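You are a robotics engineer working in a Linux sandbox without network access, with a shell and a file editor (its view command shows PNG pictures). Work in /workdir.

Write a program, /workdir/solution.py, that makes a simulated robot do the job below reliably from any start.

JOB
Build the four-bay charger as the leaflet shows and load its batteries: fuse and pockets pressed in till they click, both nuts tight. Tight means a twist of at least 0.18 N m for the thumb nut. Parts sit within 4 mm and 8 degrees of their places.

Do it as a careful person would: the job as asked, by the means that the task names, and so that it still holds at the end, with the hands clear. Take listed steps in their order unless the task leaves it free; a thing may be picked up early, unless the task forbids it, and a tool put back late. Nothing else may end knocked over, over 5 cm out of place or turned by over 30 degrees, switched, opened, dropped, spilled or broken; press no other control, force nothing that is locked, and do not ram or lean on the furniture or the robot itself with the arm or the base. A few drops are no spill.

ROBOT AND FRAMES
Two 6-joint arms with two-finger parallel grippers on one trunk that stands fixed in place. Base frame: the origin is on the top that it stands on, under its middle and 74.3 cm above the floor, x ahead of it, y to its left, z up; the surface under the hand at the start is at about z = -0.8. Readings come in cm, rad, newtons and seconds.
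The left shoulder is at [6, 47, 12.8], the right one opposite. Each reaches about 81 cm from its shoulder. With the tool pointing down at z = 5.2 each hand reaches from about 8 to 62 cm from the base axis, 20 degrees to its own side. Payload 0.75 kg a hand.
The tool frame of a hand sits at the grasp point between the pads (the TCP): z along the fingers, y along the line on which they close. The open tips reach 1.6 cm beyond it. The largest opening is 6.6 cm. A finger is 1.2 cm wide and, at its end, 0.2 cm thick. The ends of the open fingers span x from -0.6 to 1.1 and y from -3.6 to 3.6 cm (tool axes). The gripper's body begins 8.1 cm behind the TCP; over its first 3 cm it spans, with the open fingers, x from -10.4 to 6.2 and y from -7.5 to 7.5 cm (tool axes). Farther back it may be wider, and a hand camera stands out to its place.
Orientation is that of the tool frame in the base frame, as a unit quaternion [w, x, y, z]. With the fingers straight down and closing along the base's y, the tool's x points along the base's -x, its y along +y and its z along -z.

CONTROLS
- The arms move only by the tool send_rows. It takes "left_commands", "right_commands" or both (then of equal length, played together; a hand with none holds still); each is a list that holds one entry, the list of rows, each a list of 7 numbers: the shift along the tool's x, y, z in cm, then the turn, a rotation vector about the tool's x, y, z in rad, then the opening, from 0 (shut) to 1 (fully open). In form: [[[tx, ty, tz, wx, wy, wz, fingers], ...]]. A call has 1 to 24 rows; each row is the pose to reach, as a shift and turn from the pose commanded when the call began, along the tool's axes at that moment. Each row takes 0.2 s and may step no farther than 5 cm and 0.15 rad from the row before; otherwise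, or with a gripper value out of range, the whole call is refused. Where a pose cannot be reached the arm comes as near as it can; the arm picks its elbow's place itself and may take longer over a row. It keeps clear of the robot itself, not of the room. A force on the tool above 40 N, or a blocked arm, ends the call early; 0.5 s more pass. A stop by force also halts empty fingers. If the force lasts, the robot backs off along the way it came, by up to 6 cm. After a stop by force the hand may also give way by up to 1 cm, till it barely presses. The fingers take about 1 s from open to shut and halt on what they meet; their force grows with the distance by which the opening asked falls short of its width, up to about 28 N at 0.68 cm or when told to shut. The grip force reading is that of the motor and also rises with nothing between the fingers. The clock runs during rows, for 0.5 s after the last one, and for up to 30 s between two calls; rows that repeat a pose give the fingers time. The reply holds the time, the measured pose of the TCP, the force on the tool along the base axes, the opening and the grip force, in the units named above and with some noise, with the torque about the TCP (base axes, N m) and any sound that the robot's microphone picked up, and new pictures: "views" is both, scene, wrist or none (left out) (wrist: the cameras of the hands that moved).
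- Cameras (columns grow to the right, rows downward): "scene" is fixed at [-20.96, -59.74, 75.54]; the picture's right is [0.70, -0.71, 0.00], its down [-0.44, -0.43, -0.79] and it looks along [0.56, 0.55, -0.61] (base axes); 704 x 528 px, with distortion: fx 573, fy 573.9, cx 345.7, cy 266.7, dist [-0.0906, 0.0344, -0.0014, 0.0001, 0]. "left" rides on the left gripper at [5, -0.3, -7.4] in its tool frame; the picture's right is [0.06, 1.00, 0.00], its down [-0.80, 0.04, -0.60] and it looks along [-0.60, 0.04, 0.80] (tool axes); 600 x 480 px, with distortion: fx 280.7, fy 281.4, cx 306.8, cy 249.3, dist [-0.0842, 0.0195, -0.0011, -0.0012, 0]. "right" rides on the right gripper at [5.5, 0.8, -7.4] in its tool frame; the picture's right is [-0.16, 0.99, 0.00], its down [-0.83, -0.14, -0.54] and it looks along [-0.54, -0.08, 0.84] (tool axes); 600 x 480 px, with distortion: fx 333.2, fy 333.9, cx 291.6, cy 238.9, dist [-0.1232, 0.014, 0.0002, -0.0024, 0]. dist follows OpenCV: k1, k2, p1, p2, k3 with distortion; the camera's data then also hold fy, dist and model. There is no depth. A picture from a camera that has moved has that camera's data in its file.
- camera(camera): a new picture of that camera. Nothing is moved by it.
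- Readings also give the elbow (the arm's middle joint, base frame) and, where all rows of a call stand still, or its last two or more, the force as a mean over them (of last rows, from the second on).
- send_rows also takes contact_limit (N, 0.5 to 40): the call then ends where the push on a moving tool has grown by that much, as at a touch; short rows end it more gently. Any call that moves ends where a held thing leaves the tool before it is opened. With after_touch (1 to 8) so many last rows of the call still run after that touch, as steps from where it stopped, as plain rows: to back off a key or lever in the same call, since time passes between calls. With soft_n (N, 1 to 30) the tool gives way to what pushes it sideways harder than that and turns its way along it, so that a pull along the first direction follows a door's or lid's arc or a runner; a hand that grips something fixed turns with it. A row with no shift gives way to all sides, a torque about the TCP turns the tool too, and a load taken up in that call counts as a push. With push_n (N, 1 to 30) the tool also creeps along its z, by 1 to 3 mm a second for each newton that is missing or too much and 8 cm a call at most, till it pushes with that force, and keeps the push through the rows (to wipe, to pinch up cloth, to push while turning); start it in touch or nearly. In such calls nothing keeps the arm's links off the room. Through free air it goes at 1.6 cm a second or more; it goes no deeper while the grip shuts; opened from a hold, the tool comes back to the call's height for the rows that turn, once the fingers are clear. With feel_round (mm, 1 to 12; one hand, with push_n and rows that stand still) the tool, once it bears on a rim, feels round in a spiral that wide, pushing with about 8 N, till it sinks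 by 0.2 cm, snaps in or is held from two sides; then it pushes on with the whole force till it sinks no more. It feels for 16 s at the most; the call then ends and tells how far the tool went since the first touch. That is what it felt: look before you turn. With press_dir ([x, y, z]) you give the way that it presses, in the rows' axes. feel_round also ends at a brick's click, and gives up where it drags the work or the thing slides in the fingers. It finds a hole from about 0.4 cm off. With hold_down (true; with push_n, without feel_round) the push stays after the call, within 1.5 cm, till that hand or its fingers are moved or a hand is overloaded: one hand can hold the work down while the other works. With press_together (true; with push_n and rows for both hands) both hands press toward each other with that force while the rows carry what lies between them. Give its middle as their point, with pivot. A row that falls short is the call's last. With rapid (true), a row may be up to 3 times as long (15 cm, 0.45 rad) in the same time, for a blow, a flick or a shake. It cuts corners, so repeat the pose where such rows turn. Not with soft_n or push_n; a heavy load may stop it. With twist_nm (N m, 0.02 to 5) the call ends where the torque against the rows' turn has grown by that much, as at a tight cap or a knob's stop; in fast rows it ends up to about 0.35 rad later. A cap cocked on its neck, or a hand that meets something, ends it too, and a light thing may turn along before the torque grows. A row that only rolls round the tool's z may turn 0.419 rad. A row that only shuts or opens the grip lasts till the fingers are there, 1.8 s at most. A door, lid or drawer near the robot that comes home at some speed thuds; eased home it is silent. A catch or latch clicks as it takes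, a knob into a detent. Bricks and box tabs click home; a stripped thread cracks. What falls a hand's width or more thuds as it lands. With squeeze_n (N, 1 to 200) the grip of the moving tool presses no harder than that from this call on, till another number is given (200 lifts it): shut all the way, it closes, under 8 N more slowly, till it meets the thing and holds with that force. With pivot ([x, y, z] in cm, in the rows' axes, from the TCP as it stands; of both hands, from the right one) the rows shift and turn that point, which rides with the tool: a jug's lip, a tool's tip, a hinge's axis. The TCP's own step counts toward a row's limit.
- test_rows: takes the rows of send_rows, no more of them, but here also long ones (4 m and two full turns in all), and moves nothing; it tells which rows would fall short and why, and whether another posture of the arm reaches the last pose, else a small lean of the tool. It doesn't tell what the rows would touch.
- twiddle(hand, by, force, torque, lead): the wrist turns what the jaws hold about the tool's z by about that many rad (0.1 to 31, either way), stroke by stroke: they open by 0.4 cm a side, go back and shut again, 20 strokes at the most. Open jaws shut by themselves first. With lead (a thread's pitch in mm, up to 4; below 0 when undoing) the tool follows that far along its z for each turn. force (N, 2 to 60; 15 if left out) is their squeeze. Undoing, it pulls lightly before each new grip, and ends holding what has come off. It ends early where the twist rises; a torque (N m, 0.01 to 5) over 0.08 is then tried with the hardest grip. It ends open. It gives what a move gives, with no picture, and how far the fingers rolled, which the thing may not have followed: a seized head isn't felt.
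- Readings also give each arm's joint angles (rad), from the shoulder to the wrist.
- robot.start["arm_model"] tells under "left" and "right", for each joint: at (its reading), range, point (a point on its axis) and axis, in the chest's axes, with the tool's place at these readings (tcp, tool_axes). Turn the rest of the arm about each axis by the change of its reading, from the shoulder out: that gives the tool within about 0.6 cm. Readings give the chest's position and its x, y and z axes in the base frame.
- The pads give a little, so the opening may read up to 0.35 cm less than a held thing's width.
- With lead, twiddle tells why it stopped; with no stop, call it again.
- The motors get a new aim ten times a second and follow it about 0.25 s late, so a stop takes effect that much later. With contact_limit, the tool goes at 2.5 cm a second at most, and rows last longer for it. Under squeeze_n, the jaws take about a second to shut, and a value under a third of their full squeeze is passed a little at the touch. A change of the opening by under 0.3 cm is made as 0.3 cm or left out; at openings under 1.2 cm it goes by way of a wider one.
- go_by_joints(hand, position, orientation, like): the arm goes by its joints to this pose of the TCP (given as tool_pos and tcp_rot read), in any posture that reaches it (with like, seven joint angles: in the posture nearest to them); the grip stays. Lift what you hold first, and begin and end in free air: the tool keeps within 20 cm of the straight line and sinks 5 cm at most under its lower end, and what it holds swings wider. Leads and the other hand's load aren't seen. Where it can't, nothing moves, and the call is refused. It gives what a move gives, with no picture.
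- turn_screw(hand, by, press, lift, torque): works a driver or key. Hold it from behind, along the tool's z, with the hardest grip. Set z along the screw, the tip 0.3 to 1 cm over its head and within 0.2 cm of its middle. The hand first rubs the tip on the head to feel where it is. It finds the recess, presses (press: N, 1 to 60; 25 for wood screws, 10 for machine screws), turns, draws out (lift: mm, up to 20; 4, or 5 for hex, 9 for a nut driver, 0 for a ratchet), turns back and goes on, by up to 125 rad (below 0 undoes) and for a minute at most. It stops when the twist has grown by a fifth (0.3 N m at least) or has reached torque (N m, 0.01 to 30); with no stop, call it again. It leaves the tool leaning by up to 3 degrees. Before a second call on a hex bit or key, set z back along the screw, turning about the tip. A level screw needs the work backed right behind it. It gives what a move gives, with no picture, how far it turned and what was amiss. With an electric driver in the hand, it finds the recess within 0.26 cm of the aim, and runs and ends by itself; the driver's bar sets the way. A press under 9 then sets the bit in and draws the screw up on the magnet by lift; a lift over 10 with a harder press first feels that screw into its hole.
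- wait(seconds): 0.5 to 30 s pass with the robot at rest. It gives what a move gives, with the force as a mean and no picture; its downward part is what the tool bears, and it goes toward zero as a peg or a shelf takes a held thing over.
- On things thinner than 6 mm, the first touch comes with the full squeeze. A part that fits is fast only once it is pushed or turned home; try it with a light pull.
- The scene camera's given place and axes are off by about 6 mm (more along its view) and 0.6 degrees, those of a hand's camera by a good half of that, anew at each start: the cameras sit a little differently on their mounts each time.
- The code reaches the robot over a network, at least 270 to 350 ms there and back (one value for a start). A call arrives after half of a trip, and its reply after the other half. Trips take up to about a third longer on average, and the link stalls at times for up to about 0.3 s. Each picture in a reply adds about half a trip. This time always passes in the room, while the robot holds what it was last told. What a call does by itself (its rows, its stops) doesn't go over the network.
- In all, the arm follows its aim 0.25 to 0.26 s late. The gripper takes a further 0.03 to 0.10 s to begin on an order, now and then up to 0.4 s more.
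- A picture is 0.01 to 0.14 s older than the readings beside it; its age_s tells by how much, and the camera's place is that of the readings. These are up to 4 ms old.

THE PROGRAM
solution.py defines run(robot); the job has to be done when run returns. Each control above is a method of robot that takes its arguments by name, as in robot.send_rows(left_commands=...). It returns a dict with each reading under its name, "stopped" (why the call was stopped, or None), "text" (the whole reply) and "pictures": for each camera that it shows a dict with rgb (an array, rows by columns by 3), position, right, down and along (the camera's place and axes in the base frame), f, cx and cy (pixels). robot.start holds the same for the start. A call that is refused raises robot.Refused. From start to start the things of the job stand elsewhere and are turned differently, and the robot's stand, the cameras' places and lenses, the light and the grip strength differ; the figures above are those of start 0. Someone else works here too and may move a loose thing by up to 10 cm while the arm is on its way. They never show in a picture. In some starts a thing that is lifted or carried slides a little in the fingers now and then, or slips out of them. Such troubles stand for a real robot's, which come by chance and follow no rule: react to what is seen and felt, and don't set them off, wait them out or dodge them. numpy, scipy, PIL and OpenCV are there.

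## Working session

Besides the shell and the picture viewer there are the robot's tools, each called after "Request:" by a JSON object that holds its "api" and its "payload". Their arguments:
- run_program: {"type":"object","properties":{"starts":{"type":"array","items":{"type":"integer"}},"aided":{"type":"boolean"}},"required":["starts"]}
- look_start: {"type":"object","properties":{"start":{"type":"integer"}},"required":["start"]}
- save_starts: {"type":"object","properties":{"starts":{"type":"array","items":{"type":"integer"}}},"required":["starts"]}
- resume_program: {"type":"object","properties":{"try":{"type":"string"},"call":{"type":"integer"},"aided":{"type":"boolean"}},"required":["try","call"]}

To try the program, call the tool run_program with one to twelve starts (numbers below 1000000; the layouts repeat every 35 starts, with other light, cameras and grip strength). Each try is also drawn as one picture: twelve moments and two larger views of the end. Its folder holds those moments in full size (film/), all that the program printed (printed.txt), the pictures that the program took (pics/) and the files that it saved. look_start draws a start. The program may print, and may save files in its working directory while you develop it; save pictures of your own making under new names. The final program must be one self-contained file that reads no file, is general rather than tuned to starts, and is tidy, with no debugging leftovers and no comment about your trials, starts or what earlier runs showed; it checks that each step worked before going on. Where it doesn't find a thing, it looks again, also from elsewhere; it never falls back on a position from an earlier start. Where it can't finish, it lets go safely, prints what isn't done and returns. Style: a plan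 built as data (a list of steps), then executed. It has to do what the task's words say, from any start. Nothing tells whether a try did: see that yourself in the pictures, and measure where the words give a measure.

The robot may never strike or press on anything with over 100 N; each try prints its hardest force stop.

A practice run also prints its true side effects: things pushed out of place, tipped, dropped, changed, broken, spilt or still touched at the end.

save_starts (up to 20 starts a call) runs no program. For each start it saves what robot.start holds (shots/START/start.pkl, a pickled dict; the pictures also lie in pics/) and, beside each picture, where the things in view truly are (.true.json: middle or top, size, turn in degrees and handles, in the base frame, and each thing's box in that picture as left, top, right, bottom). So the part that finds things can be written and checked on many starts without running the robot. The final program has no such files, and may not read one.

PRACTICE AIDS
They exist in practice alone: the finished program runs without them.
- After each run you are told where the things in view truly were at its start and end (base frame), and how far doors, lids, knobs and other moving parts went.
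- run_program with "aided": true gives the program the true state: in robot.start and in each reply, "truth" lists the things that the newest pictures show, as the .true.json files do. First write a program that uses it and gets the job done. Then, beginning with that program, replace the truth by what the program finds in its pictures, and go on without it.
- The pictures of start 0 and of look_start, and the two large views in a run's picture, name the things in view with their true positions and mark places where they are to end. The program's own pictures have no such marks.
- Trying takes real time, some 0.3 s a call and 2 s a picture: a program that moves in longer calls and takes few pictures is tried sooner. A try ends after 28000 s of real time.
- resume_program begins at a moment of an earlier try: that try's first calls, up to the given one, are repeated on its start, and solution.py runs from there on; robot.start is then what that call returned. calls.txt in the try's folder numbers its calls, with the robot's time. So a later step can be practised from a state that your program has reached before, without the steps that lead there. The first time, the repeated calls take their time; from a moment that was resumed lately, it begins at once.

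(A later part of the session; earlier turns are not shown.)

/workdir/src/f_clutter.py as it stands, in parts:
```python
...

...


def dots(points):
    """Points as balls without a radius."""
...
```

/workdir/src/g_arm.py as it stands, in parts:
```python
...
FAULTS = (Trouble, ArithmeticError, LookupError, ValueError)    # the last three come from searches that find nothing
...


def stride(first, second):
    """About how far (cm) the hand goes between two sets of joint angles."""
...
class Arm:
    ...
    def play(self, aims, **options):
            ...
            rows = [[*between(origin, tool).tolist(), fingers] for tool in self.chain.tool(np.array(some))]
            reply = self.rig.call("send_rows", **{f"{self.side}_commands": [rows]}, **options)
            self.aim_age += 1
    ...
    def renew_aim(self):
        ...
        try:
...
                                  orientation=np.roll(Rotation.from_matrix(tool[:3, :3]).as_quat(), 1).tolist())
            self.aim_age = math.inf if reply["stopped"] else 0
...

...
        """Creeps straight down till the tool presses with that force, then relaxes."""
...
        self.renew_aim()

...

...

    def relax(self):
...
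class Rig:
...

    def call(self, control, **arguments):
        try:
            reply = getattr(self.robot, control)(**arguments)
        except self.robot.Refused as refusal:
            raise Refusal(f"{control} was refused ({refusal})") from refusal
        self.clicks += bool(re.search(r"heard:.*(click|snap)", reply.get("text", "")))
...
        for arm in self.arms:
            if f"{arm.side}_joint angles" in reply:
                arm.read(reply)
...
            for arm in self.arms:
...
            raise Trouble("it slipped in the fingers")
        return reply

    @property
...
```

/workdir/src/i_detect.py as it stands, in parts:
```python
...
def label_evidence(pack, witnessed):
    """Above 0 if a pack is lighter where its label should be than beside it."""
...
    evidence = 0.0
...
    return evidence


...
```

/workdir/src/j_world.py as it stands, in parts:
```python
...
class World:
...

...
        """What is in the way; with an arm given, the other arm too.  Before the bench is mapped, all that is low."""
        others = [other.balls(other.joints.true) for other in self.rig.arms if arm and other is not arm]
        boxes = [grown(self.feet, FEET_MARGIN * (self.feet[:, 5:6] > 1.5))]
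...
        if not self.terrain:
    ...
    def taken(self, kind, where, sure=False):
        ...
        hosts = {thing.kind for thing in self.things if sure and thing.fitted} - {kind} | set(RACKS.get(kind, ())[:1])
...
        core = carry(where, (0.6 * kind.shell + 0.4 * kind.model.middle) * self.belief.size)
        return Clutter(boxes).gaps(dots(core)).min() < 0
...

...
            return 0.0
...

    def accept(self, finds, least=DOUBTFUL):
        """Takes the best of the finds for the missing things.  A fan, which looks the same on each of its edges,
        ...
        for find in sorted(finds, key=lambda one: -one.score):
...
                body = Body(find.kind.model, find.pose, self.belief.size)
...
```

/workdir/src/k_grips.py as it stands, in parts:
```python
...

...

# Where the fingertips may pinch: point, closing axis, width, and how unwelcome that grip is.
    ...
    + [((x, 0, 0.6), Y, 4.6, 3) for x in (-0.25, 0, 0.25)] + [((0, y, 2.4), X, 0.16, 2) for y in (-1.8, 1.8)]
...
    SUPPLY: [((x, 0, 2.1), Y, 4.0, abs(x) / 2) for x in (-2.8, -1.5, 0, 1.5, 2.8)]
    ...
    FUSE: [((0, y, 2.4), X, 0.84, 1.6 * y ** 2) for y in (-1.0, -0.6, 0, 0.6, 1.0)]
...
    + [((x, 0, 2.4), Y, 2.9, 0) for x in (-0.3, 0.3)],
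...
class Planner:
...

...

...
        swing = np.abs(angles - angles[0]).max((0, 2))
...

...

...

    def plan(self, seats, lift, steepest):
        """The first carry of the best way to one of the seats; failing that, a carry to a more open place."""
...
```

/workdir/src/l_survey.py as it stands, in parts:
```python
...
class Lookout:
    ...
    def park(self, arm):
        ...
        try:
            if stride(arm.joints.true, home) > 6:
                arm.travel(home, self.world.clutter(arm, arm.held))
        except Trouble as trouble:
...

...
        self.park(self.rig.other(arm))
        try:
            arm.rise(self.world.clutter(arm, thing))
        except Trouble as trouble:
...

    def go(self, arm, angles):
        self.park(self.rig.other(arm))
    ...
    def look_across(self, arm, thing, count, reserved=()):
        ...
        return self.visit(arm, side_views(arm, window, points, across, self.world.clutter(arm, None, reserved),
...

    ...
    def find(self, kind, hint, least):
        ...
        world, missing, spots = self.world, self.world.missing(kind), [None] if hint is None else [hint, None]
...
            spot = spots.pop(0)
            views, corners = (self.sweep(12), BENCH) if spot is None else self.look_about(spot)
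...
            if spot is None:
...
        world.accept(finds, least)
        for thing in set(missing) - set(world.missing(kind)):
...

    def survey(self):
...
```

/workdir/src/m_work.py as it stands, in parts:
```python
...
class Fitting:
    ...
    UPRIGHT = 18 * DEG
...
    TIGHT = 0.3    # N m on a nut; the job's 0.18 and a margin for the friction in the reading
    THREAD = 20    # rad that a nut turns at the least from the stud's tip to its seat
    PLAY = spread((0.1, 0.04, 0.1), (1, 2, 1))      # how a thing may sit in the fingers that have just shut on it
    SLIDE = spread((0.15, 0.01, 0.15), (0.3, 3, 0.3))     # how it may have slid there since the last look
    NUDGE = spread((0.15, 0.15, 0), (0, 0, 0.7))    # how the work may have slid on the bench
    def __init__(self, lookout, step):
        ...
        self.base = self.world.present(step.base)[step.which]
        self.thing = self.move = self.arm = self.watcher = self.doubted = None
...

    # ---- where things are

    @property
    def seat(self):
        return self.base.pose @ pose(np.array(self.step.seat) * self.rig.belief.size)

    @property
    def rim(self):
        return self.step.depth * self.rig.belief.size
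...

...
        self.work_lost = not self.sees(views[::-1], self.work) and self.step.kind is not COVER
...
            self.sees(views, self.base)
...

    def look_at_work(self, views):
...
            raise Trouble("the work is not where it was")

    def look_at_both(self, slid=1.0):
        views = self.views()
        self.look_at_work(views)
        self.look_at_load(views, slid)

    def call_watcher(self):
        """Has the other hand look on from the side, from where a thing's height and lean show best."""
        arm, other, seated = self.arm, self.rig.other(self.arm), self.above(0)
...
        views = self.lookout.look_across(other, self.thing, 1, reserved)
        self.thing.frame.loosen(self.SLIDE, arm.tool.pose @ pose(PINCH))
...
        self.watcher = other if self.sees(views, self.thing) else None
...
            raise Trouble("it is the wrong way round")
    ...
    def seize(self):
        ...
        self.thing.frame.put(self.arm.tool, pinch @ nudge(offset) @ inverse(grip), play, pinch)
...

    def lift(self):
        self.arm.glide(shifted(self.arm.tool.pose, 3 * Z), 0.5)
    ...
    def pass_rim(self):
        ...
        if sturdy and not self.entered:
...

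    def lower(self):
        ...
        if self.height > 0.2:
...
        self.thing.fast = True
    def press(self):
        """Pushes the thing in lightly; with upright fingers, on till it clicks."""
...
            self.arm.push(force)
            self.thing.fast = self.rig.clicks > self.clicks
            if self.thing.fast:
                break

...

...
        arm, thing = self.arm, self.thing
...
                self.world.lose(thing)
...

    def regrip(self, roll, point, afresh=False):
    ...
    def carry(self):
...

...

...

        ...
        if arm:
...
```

```bash
cd /workdir/tools; diff -rq ../src ../tmp/src_044; cat > /tmp/e.py <<'E'
from ed import sub
sub('i_d','''    spots = [(x, -0.73, z) for z in np.linspace(2.5, 5.9, 10) for x in (-2.45, -1.4, 1.4, 2.45)]
    return sum(facing ** 2 * shown.reshape(-1, 4).all(1) @ (found[:, 0].reshape(-1, 4) @ (-1, 1, 1, -1) - 0.08)
               for found, shown, facing, _ in spot_tones(pack, witnessed, spots, -Y) if facing > 0)
''','''    spots = [(x, -0.73, z) for z in np.linspace(2.5, 5.9, 10) for x in (-2.8, -2.4, -2, -1, 0, 1, 2, 2.4, 2.8)]
    evidence = 0.0
    for found, shown, facing, _ in spot_tones(pack, witnessed, spots, -Y):
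        lighter = np.clip(found[:, 0].reshape(-1, 3, 3).min(2) @ (-0.5, 1, -0.5), 0, 0.4)
        evidence += max(facing, 0) ** 2 * shown.reshape(-1, 9).all(1) @ (lighter - 0.12)
    return evidence
''')
# arm
sub('g_','''    def push(self, force, **options):
        """Creeps straight down till the tool presses with that force, then relaxes."""
        reply = self.play([self.aim] * 6, push_n=force, press_dir=(-self.tool.pose[2, :3]).tolist(), **options)
        self.renew_aim()
        return reply
''','''    def bear(self, force, aims, **options):
        """Creeps straight down till the tool presses with that force, then relaxes."""
        self.play(list(aims), push_n=force, press_dir=(-self.tool.pose[2, :3]).tolist(), **options)
        self.renew_aim()

    def feel_round(self, force):
        self.bear(force, [self.aim] * 6, feel_round=3)

    def push(self, force, way=0 * X):
        """Presses, and may go a way meanwhile.  The rows make up for the joints' give, which would shove sideways."""
        rises = self.shifts(self.joints.true, PINCH)[2]
        give = -self.GIVE * rises * force / 100
        braced = shifted(self.chain.tool(self.aim + give), -rises @ give * Z)
        onward = self.chain.solve(np.array([shifted(braced, part) for part in np.linspace(0, way, 2 + int(3 * norm(way)))]))
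        self.bear(force, [*np.linspace(self.aim, onward[0], 5)[1:], *onward])
''')
sub('g_','''    def call(self, control, **arguments):
        before, reply = self.width, self.rig.call(control, **arguments)
        if self.held and self.width < before - 0.3:
            self.guess_aim()
            raise Trouble("it slipped in the fingers")
        return reply

''','')
sub('g_','self.call(','self.rig.call(',0)
sub('g_','''            reply = self.rig.call("go_by_joints", hand=self.side, position=tool[:3, 3].tolist(), like=like.tolist(),
                              orientation''','''            reply = self.rig.call("go_by_joints", hand=self.side, position=tool[:3, 3].tolist(), like=like.tolist(),
                                  orientation''')
sub('g_','''        for arm in self.arms:
            if f"{arm.side}_joint angles" in reply:
                arm.read(reply)
        return reply
''','''        widths = [arm.width for arm in self.arms]
        for arm in self.arms:
            if f"{arm.side}_joint angles" in reply:
                arm.read(reply)
        if any(arm.held and arm.width < before - 0.3 for arm, before in zip(self.arms, widths)):
            for arm in self.arms:
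                arm.guess_aim()
            raise Trouble("it slipped in the fingers")
        return reply
''')
sub('k_','''PINCH = np.array([0.28, 0.0, 1.35])    # the point between the fingertips, in the tool's frame
BACK_OFF = 5.0                         # cm along the fingers from where a thing is looked at to its grip
STEEPEST = 72 * DEG                    # how far the fingers may lean from the vertical
''','''BACK_OFF = 5.0         # cm along the fingers from where a thing is looked at to its grip
STEEPEST = 72 * DEG    # how far the fingers may lean from the vertical
''')
sub('g_','''LEVERS = np.array([50, 50, 35, 22, 22, 12])    # cm that the hand goes for a radian of each joint
HOME = np.array([0.0, -0.5, 1.8, 0.0, 1.5, 0.0])   # the arm drawn in
''','''LEVERS = np.array([50, 50, 35, 22, 22, 12])         # cm that the hand goes for a radian of each joint
HOME = np.array([0.0, -0.5, 1.8, 0.0, 1.5, 0.0])    # the arm drawn in
PINCH = np.array([0.28, 0.0, 1.35])                 # the point between the fingertips, in the tool's frame
''')
# grips
sub('k_','''    + [((x, 0, z), Y, 4.6, 6) for x in (-0.3, 0.3) for z in (2.0, 3.2)],''','''    + [((x, 0, z), Y, 4.6, 6) for x in (-0.3, 0.3) for z in (2.0, 3.2)] + [((0, y, 2.0), Z, 4.0, 6) for y in (-1, 0, 1)],''')
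sub('k_','''    + [((x, y, 1.69), Z, 3.38, 0) for x in (-0.3, 0.3) for y in (-0.5, 0.5)]''','''    + [((x, y, 1.69), Z, 3.38, 4 * abs(x)) for x in (-0.3, 0, 0.3) for y in (-0.5, 0.5)]''')
sub('k_','''    def plan(self, seats, lift, steepest):''','''    def poses_at(self, points, slant):
        """Random poses of the tool, with the fingertips at the points and the fingers leaning by up to `slant`."""
        bearings, rolls, tilts = self.world.rig.random.uniform(0, (2 * math.pi, 2 * math.pi, slant), points.shape).T
        tools = np.tile(np.eye(4), (len(points), 1, 1))
        tools[:, :3, :3], tools[:, :3, 3] = spins(2, bearings) @ spins(1, math.pi - tilts) @ spins(2, rolls), points
        return tools @ pose(-PINCH)

    def ease(self, arm, tools, ways):
        """How freely the arm gets through the ways from each of the poses; below 0 where it does not."""
        angles = arm.chain.solve(np.array([shifted(tools, way) for way in ways]))
        room = np.minimum(arm.chain.room(angles - arm.joints.offset.value) - 0.08, 2.0 - np.abs(angles[..., 3])).min(0)
        swing = np.abs(angles - angles[0]).max((0, 2))
        gaps = arm.gaps(angles, self.clutter, arm.width * bool(arm.held), loaded=False).min(0)
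        return np.min([room, 0.8 - swing, gaps - 0.2, np.full(len(tools), 0.3)], 0)

    def lay_by(self, arm):
        """The pose from which the held thing can be lowered onto the bench with most room about it."""
        radius = self.thing.body.radius
        places = self.world.rig.random.uniform((10, -36, self.world.floor), (50, 50, self.world.floor), (1500, 3))
        tools = self.poses_at(places + min(1.6 * radius + 1.5, 8.5) * Z, 0)
        room = self.beside.gaps(dots(places) + (0, 0, 0, radius + 5)) - norm(places - self.thing.body.middle) / 15
        return tools[np.argmax(room + 100 * np.minimum(self.ease(arm, tools, (0 * Z, -2 * Z)), 0.1))]

    def drag(self):
        """An arm, the pose of its shut fingers over the thing, and the way along which they drag it into the open."""
        body, ways = self.thing.body, 4 * spins(2, np.arange(0, 360, 15) * DEG) @ X
        shell = body.points(self.thing.kind.shell)
        gaps = self.beside.gaps(dots(shell + np.linspace(0 * ways, ways, 9)[:, :, None]))
        clear = gaps.min((0, 2)) > min(gaps[0].min(), 0.2) - 0.3
        way = ways[np.argmax(gaps[-1].mean(1) + 9 * clear + 0.05 * ways @ unit(28 * X - body.middle))]
        tools = self.poses_at(np.tile((*body.middle[:2], shell[:, 2].max() + 0.7), (600, 1)), 45 * DEG)
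        eases = np.array([self.ease(arm, tools, (BACK_OFF * Z, 0 * Z, way / 2, way)) for arm in self.arms])
        arm, best = np.unravel_index(np.argmax(eases * tools[:, 2, 2] ** 2), eases.shape)
        if not clear.any() or eases[arm, best] < 0:
            raise Trouble("it cannot be dragged into the open")
        return self.arms[arm], tools[best], way

    def plan(self, seats, lift, steepest):''')
# world
sub('j_','''    def clutter(self, arm=None, but=None, reserved=()):''','''    def clutter(self, arm=None, but=None, reserved=(), margin=ARMS_MARGIN):''')
sub('j_','''        boxes += [ball_boxes(balls) for balls in (*others, *reserved)]''','''        boxes += [ball_boxes(balls + (0, 0, 0, margin)) for balls in (*others, *reserved)]''')
sub('j_','''at the least
LEAFLET''','''at the least
ARMS_MARGIN = 2.5    # and between its arms
LEAFLET''')
sub('j_','''        boxes = [self.feet] + [thing.boxes for thing in self.things if thing.found and thing.kind not in hosts]
''','''        boxes = [grown(self.feet, -0.45 * sure)]
        boxes += [thing.boxes for thing in self.things if thing.found and thing.kind not in hosts]
''')
sub('j_','''[self.feet + FEET_MARGIN * (self.feet[:, 5:6] > 1.5) * np.eye(16)[6]]''','''[grown(self.feet, FEET_MARGIN * (self.feet[:, 5:6] > 1.5))]''')
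sub('f_','''def dots(points):''','''def grown(boxes, margin):
    return boxes + margin * np.eye(16)[6]


def dots(points):''')
sub('j_','''    def accept(self, finds, least=DOUBTFUL):''','''    def credit(self, find):
        """A find's score; less if it is perched among other things, whose own edges may mimic it."""
        lowest = carry(find.pose, find.kind.model.corners * self.belief.size)[:, 2].min()
        if self.taken(find.kind, find.pose, find.score > SURE):
            return 0.0
        return find.score if lowest < self.floor + 0.8 else 0.66 * find.score

    def accept(self, finds, least=DOUBTFUL):''')
sub('j_','''            if find.score > least and not self.taken(find.kind, find.pose, find.score > SURE):''','''            if find.score > least and self.credit(find):''')
# lookout
sub('l_','''        if stride(arm.joints.true, home) > 6:
            arm.travel(home, self.world.clutter(arm, arm.held))
''','''        try:
            if stride(arm.joints.true, home) > 6:
                arm.travel(home, self.world.clutter(arm, arm.held))
        except Trouble as trouble:
            print(f"One arm is not drawn in: {trouble}.")

    def withdraw(self, arm, thing):
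        """Takes a hand up from a thing, after the other arm has made room."""
        self.park(self.rig.other(arm))
        try:
            arm.rise(self.world.clutter(arm, thing))
        except Trouble as trouble:
            print(f"One hand is not lifted clear: {trouble}.")
''')
sub('l_','''self.world.clutter(arm, thing), count))''','''self.world.clutter(arm, thing, margin=0), count))''')
sub('l_','''        while spots and not any(thing.found for thing in missing):
            spot = spots.pop(0)
            views, corners = (self.sweep(12), BENCH) if spot is None else self.look_about(spot)
            finds = world.usual_finds(kind, views, corners)
            finds += world.fallen(missing[0], views, world.perches(kind, corners))
            world.accept(finds, least)
            for thing in set(missing) - set(world.missing(kind)):
                world.read_marks(thing, views)
            if spot is None:
                places = np.array([find.pose[:3, 3] for find in finds])
                spots += list(distinct(places, np.array([find.score for find in finds]), np.eye(3) / 10, 2))
''','''        finds, seen = [], []
        while spots and not (finds and world.credit(max(finds, key=lambda find: find.score)) > least):
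            spot = spots.pop(0)
            views, corners = (self.sweep(12), BENCH) if spot is None else self.look_about(spot)
            more = world.usual_finds(kind, views, corners) + world.fallen(missing[0], views, world.perches(kind, corners))
            finds, seen = finds + list(filter(world.credit, more)), seen + views
            if spot is None:
                places = np.array([find.pose[:3, 3] for find in more])
                spots += list(distinct(places, np.array([world.credit(find) for find in more]), np.eye(3) / 10, 2))
        world.accept(finds, least)
        for thing in set(missing) - set(world.missing(kind)):
            world.read_marks(thing, seen)
''')
# work
sub('m_','''        self.thing = self.move = self.arm = self.watcher = self.doubted = None
        self.shunned, self.clicks, self.work_lost, self.setbacks, self.spun = [], self.rig.clicks, False, 0, 0.0
''','''        self.thing = self.move = self.arm = self.watcher = self.doubted = None
        self.shunned, self.clicks, self.work_lost, self.spun = [], self.rig.clicks, False, 0.0
        self.setbacks = self.misses = 0    # in all, and since the thing was last moved
''')
sub('m_','''        reserved = [arm.balls(arm.angles_for(tool)) + (0, 0, 0, 2)
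                    for tool in (arm.tool.pose, seated, seated @ pose(-BACK_OFF * Z))]
        views = self.lookout.look_across(other, self.thing, 1, reserved)
        self.thing.frame.loosen(self.SLIDE, arm.tool.pose @ pose(PINCH))
        self.sees(views, self.work)
''','''        reserved = [arm.balls(arm.angles_for(tool)) for tool in (arm.tool.pose, seated, seated @ pose(-BACK_OFF * Z))]
        views = self.lookout.look_across(other, self.thing, 1, reserved)
        self.thing.frame.loosen(self.SLIDE, arm.tool.pose @ pose(PINCH))
        self.work_lost &= not self.sees(views, self.work)
''')
sub('m_','''        if self.step.kind is PACK and self.watcher and not self.world.read_marks(self.thing, views):''','''        if not self.watcher:
            self.lookout.park(other)
        elif self.step.kind is PACK and not self.world.read_marks(self.thing, views):''')
sub('m_','''    def look_at_work(self, views):
        self.work_lost = not self.sees(views[::-1], self.work) and self.step.kind is not COVER
        if self.work_lost:
            raise Trouble("the work is not where it was")
        if self.base.kind is STUD and self.arm.held:
            self.sees(views, self.base)
''','''    def sees_work(self, views):
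        self.work_lost = not self.sees(views[::-1], self.work) and self.step.kind is not COVER
        if self.base.kind is STUD and self.arm.held and not self.work_lost:
            self.sees(views, self.base)
        return not self.work_lost

    def look_at_work(self, views):
        if not self.sees_work(views):
            raise Trouble("the work is not where it was")
''')
sub('m_','''        self.look_at_work(views)
        seen = self.sees_load(views)
        self.call_watcher()
        if not (seen or self.watcher):
            raise Trouble("it is not to be seen in the fingers")
''','''        self.sees_work(views)
        seen = self.sees_load(views)
        self.call_watcher()
        if self.work_lost or not (seen or self.watcher):
            raise Trouble("it is not to be seen over its seat")
''')
sub('m_','self.arm.push(8, feel_round=3)','self.arm.feel_round(8)')
sub('m_','self.arm.push(10, feel_round=3)','self.arm.feel_round(10)')
sub('m_','''        self.arm.held = self.thing

''','''        self.arm.held, self.misses = self.thing, 0

''')
sub('m_','''        """Pushes the thing in lightly; with upright fingers, on till it clicks."""
        for force in (18, 30) if angle(self.move.grip[:3, 2], -Z) < self.UPRIGHT else (12,):
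            self.arm.push(force)
            self.thing.fast = self.rig.clicks > self.clicks
            if self.thing.fast:
                break
''','''        """Pushes the thing in lightly; with upright fingers, on till it clicks."""
        for force in (10, 19, 30) if self.upright else (12,):
            self.arm.push(force)
            self.thing.fast = self.rig.clicks > self.clicks
            if self.thing.fast:
                break

    def point_at(self, tool):
        self.arm.set_opening(0)
        self.arm.glide(tool, 0.5)
        self.arm.settle(self.arm.angles_for(tool), PINCH, 0.08)

    def insist(self):
        """What did not click has slid in the fingers.  A fuse has a top on which the fingertips can press instead."""
        arm, thing = self.arm, self.thing
        if thing.kind is FUSE:
            top = self.rim + thing.kind.model.high[2] * self.rig.belief.size
            self.point_at(self.seat @ pose((top + 0.3) * Z, self.move.grip[:3, :3]) @ pose(-PINCH))
            self.press()
            arm.glide(shifted(arm.tool.pose, 3 * Z))
            arm.set_opening(FULL_OPENING / 2)
        if not thing.fast:
            if not self.lookout.study(thing, [shifted(self.seat, self.rim / 2 * Z), thing.pose]):
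                self.world.lose(thing)
            raise Trouble("it did not click")
''')
sub('m_','''    @property
    def entered(self):''','''    @property
    def upright(self):
        return angle(self.move.grip[:3, 2], -Z) < self.UPRIGHT

    @property
    def entered(self):''')
sub('m_','''        self.release(self.base.frame)
        self.check()
''','''        self.release(self.base.frame)
        if self.step.fastening == "press" and self.upright and not self.thing.fast:
            self.insist()
        self.check()
''')
s=open('/workdir/src/m_work.py').read()
a,b=s.index('    def put_away'),s.index('        if self.work_lost and self.base.fitted')
s=s[:a]+'''    def lay_down(self):
        """Lowers what is held, however it sits in the fingers, till it touches a free part of the bench."""
        arm = self.arm
        if arm.width > self.EMPTY:
            self.lookout.go(arm, arm.angles_for(Planner(self.world, self.thing).lay_by(arm)))
            arm.bear(1, [arm.aim] * 24)
            self.release(self.rig.belief.table)
        self.let_be(self.rig.belief.table)
        self.world.lose(self.thing)

    def drag(self):
        """Drags a thing that the fingers do not get at into the open."""
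        self.misses, self.thing = 0, min(self.loose, key=lambda thing: thing is not self.thing)
        self.arm, tool, way = Planner(self.world, self.thing).drag()
        self.arm.opening = FULL_OPENING / 2
        self.lookout.go(self.arm, self.arm.angles_for(shifted(tool, BACK_OFF * Z)))
        before = self.thing.body.middle
        if self.sees([self.arm.look()], self.thing, 0.05):
            self.point_at(shifted(tool, self.thing.body.middle - before))
            self.arm.push(4, way)
        self.world.lose(self.thing)
        self.recover()

    def recover(self):
        """Gets the hands clear, and finds again whatever has gone astray."""
        arm, thing, doubted, self.doubted = self.arm, self.doubted or self.thing, self.doubted, None
        if arm:
            self.work_lost |= norm(arm.tool.pose[:3, 3] - self.footing.pose[:3, 3]) < 16
            self.lookout.withdraw(arm, thing)
        if arm and arm.held:
            if doubted or arm.width < self.EMPTY or not (self.sees_load([arm.look()])
                                                         or self.lookout.study(thing, [thing.pose])):
                self.lay_down()
        elif doubted:
            self.world.lose(thing)
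'''+s[b:]
open('/workdir/src/m_work.py','w').write(s)
sub('m_','''                action = self.carry
            except''','''                action = self.drag if self.misses > 4 and self.loose and len(self.rig.free_arms) == 2 else self.carry
            except''')
sub('m_','''                action, self.setbacks = self.recover, self.setbacks + 1''','''                action, self.setbacks, self.misses = self.recover, self.setbacks + 1, self.misses + 1''')
sub('m_','''    TIGHT = 0.3 ''','''    EMPTY = 0.08   # cm between fingers that hold nothing
    TIGHT = 0.3 ''')
sub('n_','fitting.put_away()','fitting.lay_down()')
sub('tools/tr.py',"hook(Arm,'push',lambda s,r,b,*a,**k:log('   push',a,k,cur()))","hook(Arm,'bear',lambda s,r,b,F,A,**k:log('   push',F,k,cur()))\nfor n in('lay_down','drag','insist'):hook(Fitting,n,None,lambda s,n=n:log('  '+n.upper()))")
sub('tools/tr.py',"Fitting.TRIES=18","Fitting.TRIES=24")
E
python3 - < /tmp/e.py; cat dev.py x.py | head -30; grep -n -A6 "^def shifted\|^def spins" ../src/a_geometry.py; grep -n -A10 "^def distinct" ../src/*.py
```

```text
import glob,os,sys,pickle,time,json
sys.path.insert(0,'/workdir/tools')
for _f in sorted(glob.glob('/workdir/src/*.py')):
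    exec(compile(open(_f).read(),_f,'exec'),globals())
from mont import mont
np.set_printoptions(linewidth=200,suppress=True,precision=2)
def overlay(pic,bodies,others=(),zoom=2,crop=True,size=None):
    O=[Outline(pic,b,[x for x in bodies if x is not b]+list(others),1500) for b in bodies]
    P=np.concatenate([o.pixel for o in O]+[np.zeros((0,2))])
    lo,hi=np.zeros(2,int),pic.extent
    if crop and len(P):
        lo=np.maximum(P.min(0)-18,0).astype(int);hi=np.minimum(P.max(0)+18,pic.extent).astype(int)
    if size: zoom=min(size/(hi-lo).max(),8)
    im=pic.raw[lo[1]:hi[1],lo[0]:hi[0],::-1]
    im=(255*(im/255.)**0.7).astype(np.uint8)
    im=cv2.resize(im,None,fx=zoom,fy=zoom,interpolation=cv2.INTER_CUBIC)
    for o in O:
        for p,c in zip(o.pixel,o.clear):
            q=((p-lo+.5)*zoom-.5)
            cv2.circle(im,(int(q[0]*16),int(q[1]*16)),10 if zoom>2.5 else 2,(0,0,255) if c else (0,255,0),-1,cv2.LINE_AA,4)
    return im
def bundle(builder,P,free,views,rounds=4,cov=None,prior=0.15,verbose=True):
    """views: list of dict(pic,body,others[,guess,cov]); refines shape parameters P"""
    P0=dict(P)
    for r in range(rounds):
        M=Model(builder(P))
        D=[]
        for k in free:
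            Q=dict(P);Q[k]+=1e-3
            D.append((np.concatenate([s.corners for s in builder(Q)])-M.corners)*1e3)
72:def shifted(matrix, shift):
73-    return pose(shift) @ matrix
74-
75-
76-def carry(matrix, points):
77-    return np.asarray(points) @ matrix[:3, :3].T + matrix[:3, 3]
78-
../src/c_vision.py:241:def distinct(changes, scores, scale, count):
../src/c_vision.py-242-    """The best changes that lie apart by more than 1, once multiplied by `scale`."""
../src/c_vision.py-243-    changes, chosen = changes[np.argsort(-scores)], []
../src/c_vision.py-244-    while len(changes) and len(chosen) < count:
../src/c_vision.py-245-        chosen.append(changes[0])
../src/c_vision.py-246-        changes = changes[norm((changes - changes[0]) @ scale) > 1]
../src/c_vision.py-247-    return np.array(chosen)
../src/c_vision.py-248-
../src/c_vision.py-249-
../src/c_vision.py-250-def search(picture, outline, surface, root):
../src/c_vision.py-251-    """Looks over the whole uncertainty for changes that lay the outline on the picture's edges, the best first."""
```

```bash
cd /workdir/tools; cat > /tmp/e.py <<'E'
from ed import sub
sub('m_','''self.drag if self.misses > 4 and self.loose and len(self.rig.free_arms) == 2 else self.carry''','''self.drag if self.hemmed_in else self.carry''')
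sub('m_','''    @property
    def steepest(self):''','''    @property
    def hemmed_in(self):
        return self.misses > 4 and self.loose and not (self.arm and (self.arm.held or self.entered))

    @property
    def steepest(self):''')
E
python3 - < /tmp/e.py; cat > /tmp/t.py <<'E'
from rp import *
L,k,R=start('044_start41',3);W=L.world
for t in [t for t in W.things if t.kind in(CARD,POCKET,NUT,FUSE) and not t.fitted]:
    t0=time.time()
    try:a,tool,way=Planner(W,t).drag();print(t.kind.name,t.body.middle,a.side,(tool@pose(PINCH))[:3,3],angle(tool[:3,2],-Z)/DEG,way,time.time()-t0)
    except Trouble as e:print(t.kind.name,e)
for t in (W.cover,W.present(FUSE)[0],W.present(PACK)[0]):
  for a in L.rig.arms:
    P=Planner(W,t);tool=P.lay_by(a);print(t.kind.name,t.body.middle,a.side,tool[:3,3],P.beside.gaps(np.array([[*tool[:2,3],0,10]]))+10,a.chain.room(a.angles_for(tool)))
a=L.rig.arms[0];a.bear=lambda F,A:print(np.array([between(a.chain.tool(a.aim),x) for x in a.chain.tool(np.array(A))]))
a.push(30)
E
OMP_NUM_THREADS=1 python3 - < /tmp/t.py; ./stub.sh "'044_start44/ck_7',8"; ls ../runs/044_start{44,41,40,43}/ck_[37]_*
```

```text
card [28.95 11.92 -0.05] left [28.95 11.92  1.98] 0.5375732178613679 [ 1.04 -3.86  0.  ] 0.3500385284423828
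pocket [24.37 53.36 -0.23] left [24.37 53.36  1.62] 0.07038353868797009 [-0. -4.  0.] 0.3157331943511963
pocket [32.34 63.5  -0.08] left [32.34 63.5   1.85] 0.0022542607421858077 [-0. -4.  0.] 0.3015298843383789
pocket [12.68  6.39 -0.34] left [12.68  6.39  1.5 ] 0.030079828158038446 [ 3.46 -2.    0.  ] 0.2802729606628418
pocket [17.24 65.07 -0.21] left [17.24 65.07  1.68] 0.14988525905980274 [ 2.83 -2.83  0.  ] 0.3202950954437256
fuse [48.41  0.3  -0.85] left [48.41  0.3   0.27] 24.660715168079037 [-3.86  1.04  0.  ] 0.2774624824523926
nut [26.06 11.61 -0.42] left [26.06 11.61  1.1 ] 1.2046533637920847 [-3.46 -2.    0.  ] 0.2515599727630615
nut [32.49 13.17 -0.28] left [32.49 13.17  1.23] 0.05214120093928669 [ 2.83 -2.83  0.  ] 0.24780726432800293
cover [51.6  51.64  2.77] left [49.78 47.78  8.74] [10.52] 0.8510332025733764
cover [51.6  51.64  2.77] right [28.77  1.35  8.74] [8.56] 0.5040557027948591
fuse [48.41  0.3  -0.85] left [44.88  5.24  5.32] [7.46] 0.3016204517382648
fuse [48.41  0.3  -0.85] right [47.51 -8.73  5.32] [8.09] 0.33567112031306023
pack [ 29.34 -14.44   3.  ] left [28.27  1.24  8.74] [8.47] 0.6084167877030371
pack [ 29.34 -14.44   3.  ] right [28.81  1.26  8.74] [8.65] 0.507005065337023
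[[ 0.19 -0.01  0.    0.    0.01 -0.  ]
 [ 0.37 -0.02  0.01  0.    0.02 -0.  ]
 [ 0.56 -0.03  0.01  0.    0.03 -0.  ]
 [ 0.74 -0.04  0.01  0.    0.04 -0.  ]
 [ 0.74 -0.04  0.01  0.    0.04 -0.  ]
 [ 0.74 -0.04  0.01  0.    0.04 -0.  ]]
../runs/044_start40/ck_3_189.pkl
../runs/044_start40/ck_7_312.pkl
../runs/044_start41/ck_3_243.pkl
../runs/044_start41/ck_7_443.pkl
../runs/044_start43/ck_3_197.pkl
../runs/044_start43/ck_7_332.pkl
../runs/044_start44/ck_3_190.pkl
../runs/044_start44/ck_7_409.pkl
```

```bash
cd /workdir/tools; cat > t_live.py <<'E'
from tr import *
def go(robot):
    R,L,k=begin(robot,'044_start44/ck_7')
    F=CUR[0]=Fitting(L,PLAN[7]);t=F.loose[0];log('before',t.body.middle);F.drag();log('after',t.body.middle,t.found)
    F.run()
    F=CUR[0]=Fitting(L,PLAN[8]);F.run()
    F=CUR[0]=Fitting(L,PLAN[11]);F.choose();t=F.thing;log('before',t.body.middle);F.drag();log('after',t.body.middle,t.found)
    F.choose();F.grasp();F.lift();F.lay_down();F.recover();F.run()
    tidy_up(L,F)
E
cat > ../solution.py <<'E'
import os;os.environ['OMP_NUM_THREADS']='1'
import sys;sys.path.insert(0,'/workdir/tools')
import t_live
def run(robot):t_live.go(robot)
E
python3 -c "import ast;ast.parse(open('t_live.py').read())"
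```

```text
(no output)
```

Request:
{"api": "resume_program", "payload": {"try": "044_start44", "call": 409, "aided": true}}

```text
start 44: the program ran to its end; ended at 1459 s after 287 calls; force stops 0; side effects: none; picture: runs/045_start44/film.png
truly, at the start (base frame, cm): charger chassis middle [20.4, -3.9, 3.0], turned -35.0 degrees; power supply middle [26.5, -19.4, 1.1], turned -3.0 degrees; circuit card middle [40.9, -1.6, 1.9], turned -103.0 degrees; circuit card middle [40.0, -5.0, 1.9], turned 75.0 degrees; circuit card middle [39.9, -7.3, 1.9], turned -106.0 degrees; circuit card middle [38.3, -11.6, 1.9], turned 75.0 degrees; cooling fan middle [35.7, -41.8, 1.3], turned 39.0 degrees; capacitor middle [42.6, -25.8, 1.1], turned -166.0 degrees; charger cover middle [42.4, 26.1, 3.1], turned -95.0 degrees; training pack middle [26.4, -34.4, 3.5], turned 96.0 degrees; training pack middle [30.7, -34.0, 3.5], turned 96.0 degrees; training pack middle [35.1, -33.5, 3.5], turned 96.0 degrees; fuse middle [40.8, -40.4, -0.1], turned -76.0 degrees; thumb nut middle [2.8, -32.9, 0.2], turned -162.0 degrees; thumb nut middle [1.3, -20.6, 0.2], turned -91.0 degrees; battery pocket middle [39.2, 4.5, 0.6], turned 0.0 degrees
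truly, at the end (base frame, cm): charger chassis middle [20.4, -4.0, 3.0], turned -35.0 degrees; power supply middle [20.2, 0.5, 1.8], turned 144.0 degrees; circuit card middle [21.2, -8.7, 2.1], turned 144.0 degrees; circuit card middle [13.8, -3.4, 2.1], turned -36.0 degrees; circuit card middle [16.3, -5.1, 2.1], turned -35.0 degrees; cooling fan middle [25.5, -3.2, 2.1], turned 145.0 degrees; charger cover middle [20.5, -4.0, 3.9], turned -35.0 degrees; training pack middle [22.0, -34.8, 3.5], turned 96.0 degrees; training pack middle [26.4, -34.4, 3.5], turned 96.0 degrees; training pack middle [35.1, -33.5, 3.5], turned 96.0 degrees; fuse middle [23.8, -10.4, 1.8], turned -35.0 degrees; thumb nut middle [2.8, -32.9, 0.2], turned -162.0 degrees; thumb nut middle [1.3, -20.6, 0.2], turned -91.0 degrees; battery pocket middle [39.2, 4.5, 0.6], turned 0.0 degrees; battery pocket middle [19.9, 1.9, 6.1], turned -36.0 degrees; battery pocket middle [16.6, 13.8, 0.6], turned -112.0 degrees
```

```bash
cd /workdir/tools; W=150 ./ev.sh 045_start44 400 | grep -v dip; python3 t_push.py 045_start44; python3 calls.py 045_start44 1 300 | grep -B1 -A1 "push_n': [14]}" | cut -c1-150
```

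```text
 409 before [40.66 -40.26 -0.04]
 409 DRAG
 419 push 4 {} 
 435 search 0.84 [41 -37 -0] [1 0 -0] T[-1 1 1] t90 | 0.84 [41 -37 -0] [1 0 -0] T[-1 1 1] t90
 435 after [41.5 -36.98 -0.01] True
 435 CARRY fuse right via [26 5] from [42 -39] tilt 14 15 w2.76 cost 28.9
 435 CARRY fuse right via [11 -16] from [42 -39] tilt 14 15 w2.76 cost 9.7
 441 grasp [-0.2 -0 -0.8 0 -0.1 0] w2.64
 453 CARRY fuse right final from [10 -16] tilt 45 45 w2.76 cost 6.3
 461 grasp [-0 0 -0.2 0 0.2 0] w2.64
 478 sight l fuse FAIL 0.41 n34 s0.4 [0 0 0 0 0 0] T[-1 0 3] t2
 484 check [-0.5 -0.1 0.6 0.4 6.1 -0.4] F[-4 -6 1] w4.74
 484 CARRY fuse right final from [30 -26] tilt 9 8 w0.80 cost 3.3
 493 grasp [0.4 0 0.3 -0 -0 -0] w0.75
 516 sight r fuse FAIL 0.41 n239 s1.8 [0 0 0 0 0 0] T[-1 1 1] t1
 518 push 10 {} [0.3 -0.5 5.8 -1.2 -0.1 0] F[-1 -1 -1] w0.75
 520 push 19 {} [0.3 -0.1 5 -1 -0.1 0] F[0 -1 -2] w0.75
 521 >> send_rows heard: snap
 522 push 30 {} [0.4 -0.1 -0.4 -1 -0.1 0.1] F[0 0 -2] w0.75
 527 check [-0 -0 -0 0 0 0] F[0 0 -4] w2.04
 527 CARRY cover left final from [42 26] tilt 1 0 w1.17 cost 3.5
 535 grasp [-0.7 0 0 -0 0.1 -0] w1.29
 541 sight l chassis FAIL 0.00 n0 s0.0 [0 0 0 0 0 0] T[-1 1 -7] t0
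 548 sight l chassis FAIL 0.00 n0 s0.0 [0 0 0 0 0 0] T[-1 1 -7] t0
 555 sight l chassis FAIL 0.81 n8 s0.5 [0 0 0 0 0 0] T[-1 1 -7] t0
 561 sight r chassis FAIL 0.09 n14 s0.4 [0 0 0 0 0 0] T[2 2 -7] t0
 561 check [0.1 -1.8 -0.1 0.1 -0.2 -1.1] F[0 -1 -3] w3.18
 562 CARRY pocket left via [10 29] from [26 22] tilt 44 45 w3.26 cost 11.8
 562 before [24.97 20.81 0.58]
 562 DRAG
 573 push 4 {} 
 589 search 0.86 [26 18 1] [-0 -1 -0] T[-1 -1 0] t90 | 0.85 [26 18 1] [-0 -1 -0] T[-1 -1 0] t90
 589 after [26.12 17.51 0.62] True
 589 CARRY pocket left via [26 32] from [27 19] tilt 37 52 w3.26 cost 11.9
 596 grasp [-0.3 0 0.7 0 0.2 -0] w3.00
 598 LAY_DOWN
 602 push 1 {} [-39.5 -119 69 -29.3 -14.7 -51.4] F[0 0 -1] w3.00
 624 search 0.88 [25 19 1] [-0 1 -0] T[-3 -2 -1] t90 | 0.88 [25 19 1] [0 -1 -0] T[-3 -2 0] t90
 624 CARRY pocket left via [24 25] from [27 19] tilt 46 45 w3.26 cost 11.7
 631 grasp [-0.7 0 -0.8 0 0 0] w3.00
 642 CARRY pocket left final from [24 25] tilt 60 30 w2.16 cost 5.9
 650 grasp [-1 0 -0.8 -0 0.2 -0] w2.10
 671 push 12 {} [-0.4 0.3 2.2 0.7 0 -0.3] F[-1 1 1] w2.10
 676 check [-0.5 0.5 2.1 1.3 0 -0.3] F[0 0 -4] w4.11
 676 CARRY pocket left final from [20 2] tilt 2 0 w2.16 cost 3.4
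 683 grasp [-0.7 0 0.3 -0 0.1 0] w2.13
 685 push 10 {} [0.9 -0.8 1.6 0.6 -0.7 -0.9] F[-1 3 -1] w2.10
 687 push 19 {} [1.4 -1.1 1.6 0.4 -0.9 -0.9] F[-2 4 0] w2.10
 688 >> send_rows heard: snap
 689 push 30 {} [1.2 -1.4 -1.2 0.2 -1.3 -0.7] F[0 0 0] w2.10
 693 check [0 0 -0 0 0 0] F[0 -1 -3] w4.11
045 44 f19:r0 z-1 F-2/20 | f30:r0 z-5 F-4/30* | p12:r1 z-4 F-3/14 | p19:r1 z-0 F-1/20 | p30:r-0 z-2 F-1/30*
8 send_rows right 10 [-0.52  0.32  5.35 -0.   -0.01 -0.    0.  ]  [40.62, -40.1, 2.33] [1.3, -0.2, 1.6] 0.0 25.6 
9 send_rows right 18 [-1.15 -3.77 -0.06 -0.   -0.   -0.    0.  ] {'push_n': 4} [41.37, -36.81, 1.88] [-4.8, -2.4, 4.9] 0.0 25.2 
10 go_by_joints right 0   [41.37, -36.8, 1.88] [-2.9, -1.9, 1.1] 0.0 25.6 
--
162 send_rows left 10 [-0.31 -0.41  5.32  0.   -0.01 -0.    0.  ]  [25.19, 20.87, 3.5] [1.1, -0.7, 2.7] 0.0 25.7 
163 send_rows left 18 [-0.18  3.87 -0.08  0.01 -0.    0.    0.  ] {'push_n': 4} [26.19, 17.64, 3.07] [-2.3, 5.9, 5.9] 0.0 25.8 
164 go_by_joints left 0   [26.19, 17.63, 3.07] [1.0, -1.5, -0.6] 0.0 26.4 
--
191 send_rows left 20 [ 0.58  4.75 -4.13  0.78 -0.29 -2.27  0.  ]  [31.35, 20.02, 7.68] [3.8, -4.3, -1.3] 3.0 32.9 
192 send_rows left 24 [0. 0. 0. 0. 0. 0. 0.] {'push_n': 1} [31.42, 19.97, 7.23] [2.1, -0.9, 1.2] 3.0 32.9 
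193 go_by_joints left 0   [31.44, 19.94, 7.22] [0.3, -0.3, -1.3] 3.0 33.4 
```

```bash
cd /workdir/tools; cat > /tmp/e.py <<'E'
from ed import sub
sub('m_','arm.bear(1, [arm.aim] * 24)','arm.touch_down()')
sub('g_','''    def roll(self, turn, **options):''','''    def touch_down(self):
        """Goes down in small steps till something bears the tool."""
        heights = [math.inf, math.inf, self.tool.pose[2, 3]]
        while heights[-1] < heights[-3] - 0.4:
            self.dip(PINCH, 0.4)
            heights.append(self.tool.pose[2, 3])

    def roll(self, turn, **options):''')
E
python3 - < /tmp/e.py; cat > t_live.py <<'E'
from tr import *
def go(robot):
    R,L,k=begin(robot,'044_start44/ck_7')
    F=CUR[0]=Fitting(L,PLAN[7]);F.choose();F.grasp();F.lift();F.lay_down();F.recover()
    _p=Fitting.press;N=[0]
    def press(s):
        N[0]+=1
        if N[0]==1:s.arm.push(10)
        else:_p(s)
    Fitting.press=press
    F.run()
    tidy_up(L,F)
E
python3 -c "import dev"
```

```text
(no output)
```

Request:
{"api": "resume_program", "payload": {"try": "044_start44", "call": 409, "aided": true}}

```text
start 44: the program ran to its end; ended at 1113 s after 142 calls; force stops 0; side effects: none; picture: runs/046_start44/film.png
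truly, at the start (base frame, cm): charger chassis middle [20.4, -3.9, 3.0], turned -35.0 degrees; power supply middle [26.5, -19.4, 1.1], turned -3.0 degrees; circuit card middle [40.9, -1.6, 1.9], turned -103.0 degrees; circuit card middle [40.0, -5.0, 1.9], turned 75.0 degrees; circuit card middle [39.9, -7.3, 1.9], turned -106.0 degrees; circuit card middle [38.3, -11.6, 1.9], turned 75.0 degrees; cooling fan middle [35.7, -41.8, 1.3], turned 39.0 degrees; capacitor middle [42.6, -25.8, 1.1], turned -166.0 degrees; charger cover middle [42.4, 26.1, 3.1], turned -95.0 degrees; training pack middle [26.4, -34.4, 3.5], turned 96.0 degrees; training pack middle [30.7, -34.0, 3.5], turned 96.0 degrees; training pack middle [35.1, -33.5, 3.5], turned 96.0 degrees; fuse middle [40.8, -40.4, -0.1], turned -76.0 degrees; thumb nut middle [2.8, -32.9, 0.2], turned -162.0 degrees; thumb nut middle [1.3, -20.6, 0.2], turned -91.0 degrees; battery pocket middle [39.2, 4.5, 0.6], turned 0.0 degrees
truly, at the end (base frame, cm): charger chassis middle [20.4, -3.9, 3.0], turned -35.0 degrees; power supply middle [20.2, 0.5, 1.8], turned 145.0 degrees; circuit card middle [21.3, -8.7, 2.1], turned 145.0 degrees; circuit card middle [18.8, -6.9, 2.1], turned -36.0 degrees; circuit card middle [13.8, -3.4, 2.1], turned -35.0 degrees; circuit card middle [16.3, -5.1, 2.1], turned -35.0 degrees; cooling fan middle [25.5, -3.2, 2.1], turned 145.0 degrees; capacitor middle [27.9, -4.7, 1.9], turned 108.0 degrees; charger cover middle [42.4, 26.1, 3.1], turned -95.0 degrees; training pack middle [22.0, -34.8, 3.5], turned 96.0 degrees; training pack middle [26.4, -34.4, 3.5], turned 96.0 degrees; training pack middle [30.7, -34.0, 3.5], turned 96.0 degrees; training pack middle [35.1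, -33.5, 3.5], turned 96.0 degrees; fuse middle [23.8, -10.4, 1.8], turned -34.0 degrees; thumb nut middle [2.8, -32.9, 0.2], turned -162.0 degrees; thumb nut middle [1.3, -20.6, 0.2], turned -91.0 degrees
```

```bash
cd /workdir/tools; W=130 ./ev.sh 046_start44 400 | awk '/LAY_DOWN/{p=1} /search/{print;p=0} /push/{p=1} p' | head -32
```

```text
 420 LAY_DOWN
 422 dip 0.40 [-44.3 -414.1 -159.6 -11.4 7.5 -0.7] F[-6 -2 0] w2.64
 423 dip 0.40 [-42.3 -413.8 -159.7 -11.4 7.7 -0.5] F[-4 -1 1] w2.64
 424 dip 0.40 [-38.2 -413.7 -160.5 -11.6 8.2 -0.2] F[-5 -1 0] w2.64
 425 dip 0.40 [-32.9 -413.1 -161.3 -11.6 8.9 0.2] F[-6 -3 0] w2.64
 426 dip 0.40 [-30.9 -412.9 -161.5 -11.6 9.1 0.4] F[-4 -2 0] w2.64
 427 dip 0.40 [-26.7 -412.1 -162.4 -11.6 9.4 1] F[-4 -1 0] w2.64
 428 dip 0.40 [-21.8 -411.9 -164 -11.6 10.2 1.1] F[-5 -2 0] w2.64
 429 dip 0.40 [-18.3 -411.8 -164.6 -11.6 10.6 1.4] F[-5 -2 0] w2.64
 430 dip 0.40 [-15.3 -411.2 -165.2 -11.7 10.9 1.6] F[-4 -1 1] w2.64
 431 dip 0.40 [-12.5 -410.7 -166 -11.7 11.3 1.8] F[-2 0 2] w2.64
 432 dip 0.40 [-8.8 -409.9 -166.9 -11.6 11.7 2.3] F[-6 -1 3] w2.64
 433 dip 0.40 [-8.8 -409.9 -166.8 -11.6 11.8 2.4] F[-7 -2 12] w2.64
 452 search 0.83 [45 -36 -0] [1 -0 0] T[-1 0 0] t90 | 0.83 [45 -36 -0] [-1 0 0] T[-1 0 0] t90
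 530 push 10 {} [0.2 -0.6 6.3 -1.2 -0.1 -0.2] F[0 0 -3] w0.75
 533 INSIST
 538 push 10 {} 
 540 push 19 {} 
 541 >> send_rows heard: snap
 542 push 30 {} 
 547 check [-0 -0 0 0 -0 0] F[2 4 0] w3.30
```

```bash
cd /workdir/tools; ./stub.sh "None,99,0.15"; rm -rf ../tmp/src_047; cp -r ../src ../tmp/src_047; df -h /workdir | tail -1; du -sh ../runs
```

```text
/dev/vda        252G   19G   63G  24% /
17G	../runs
```

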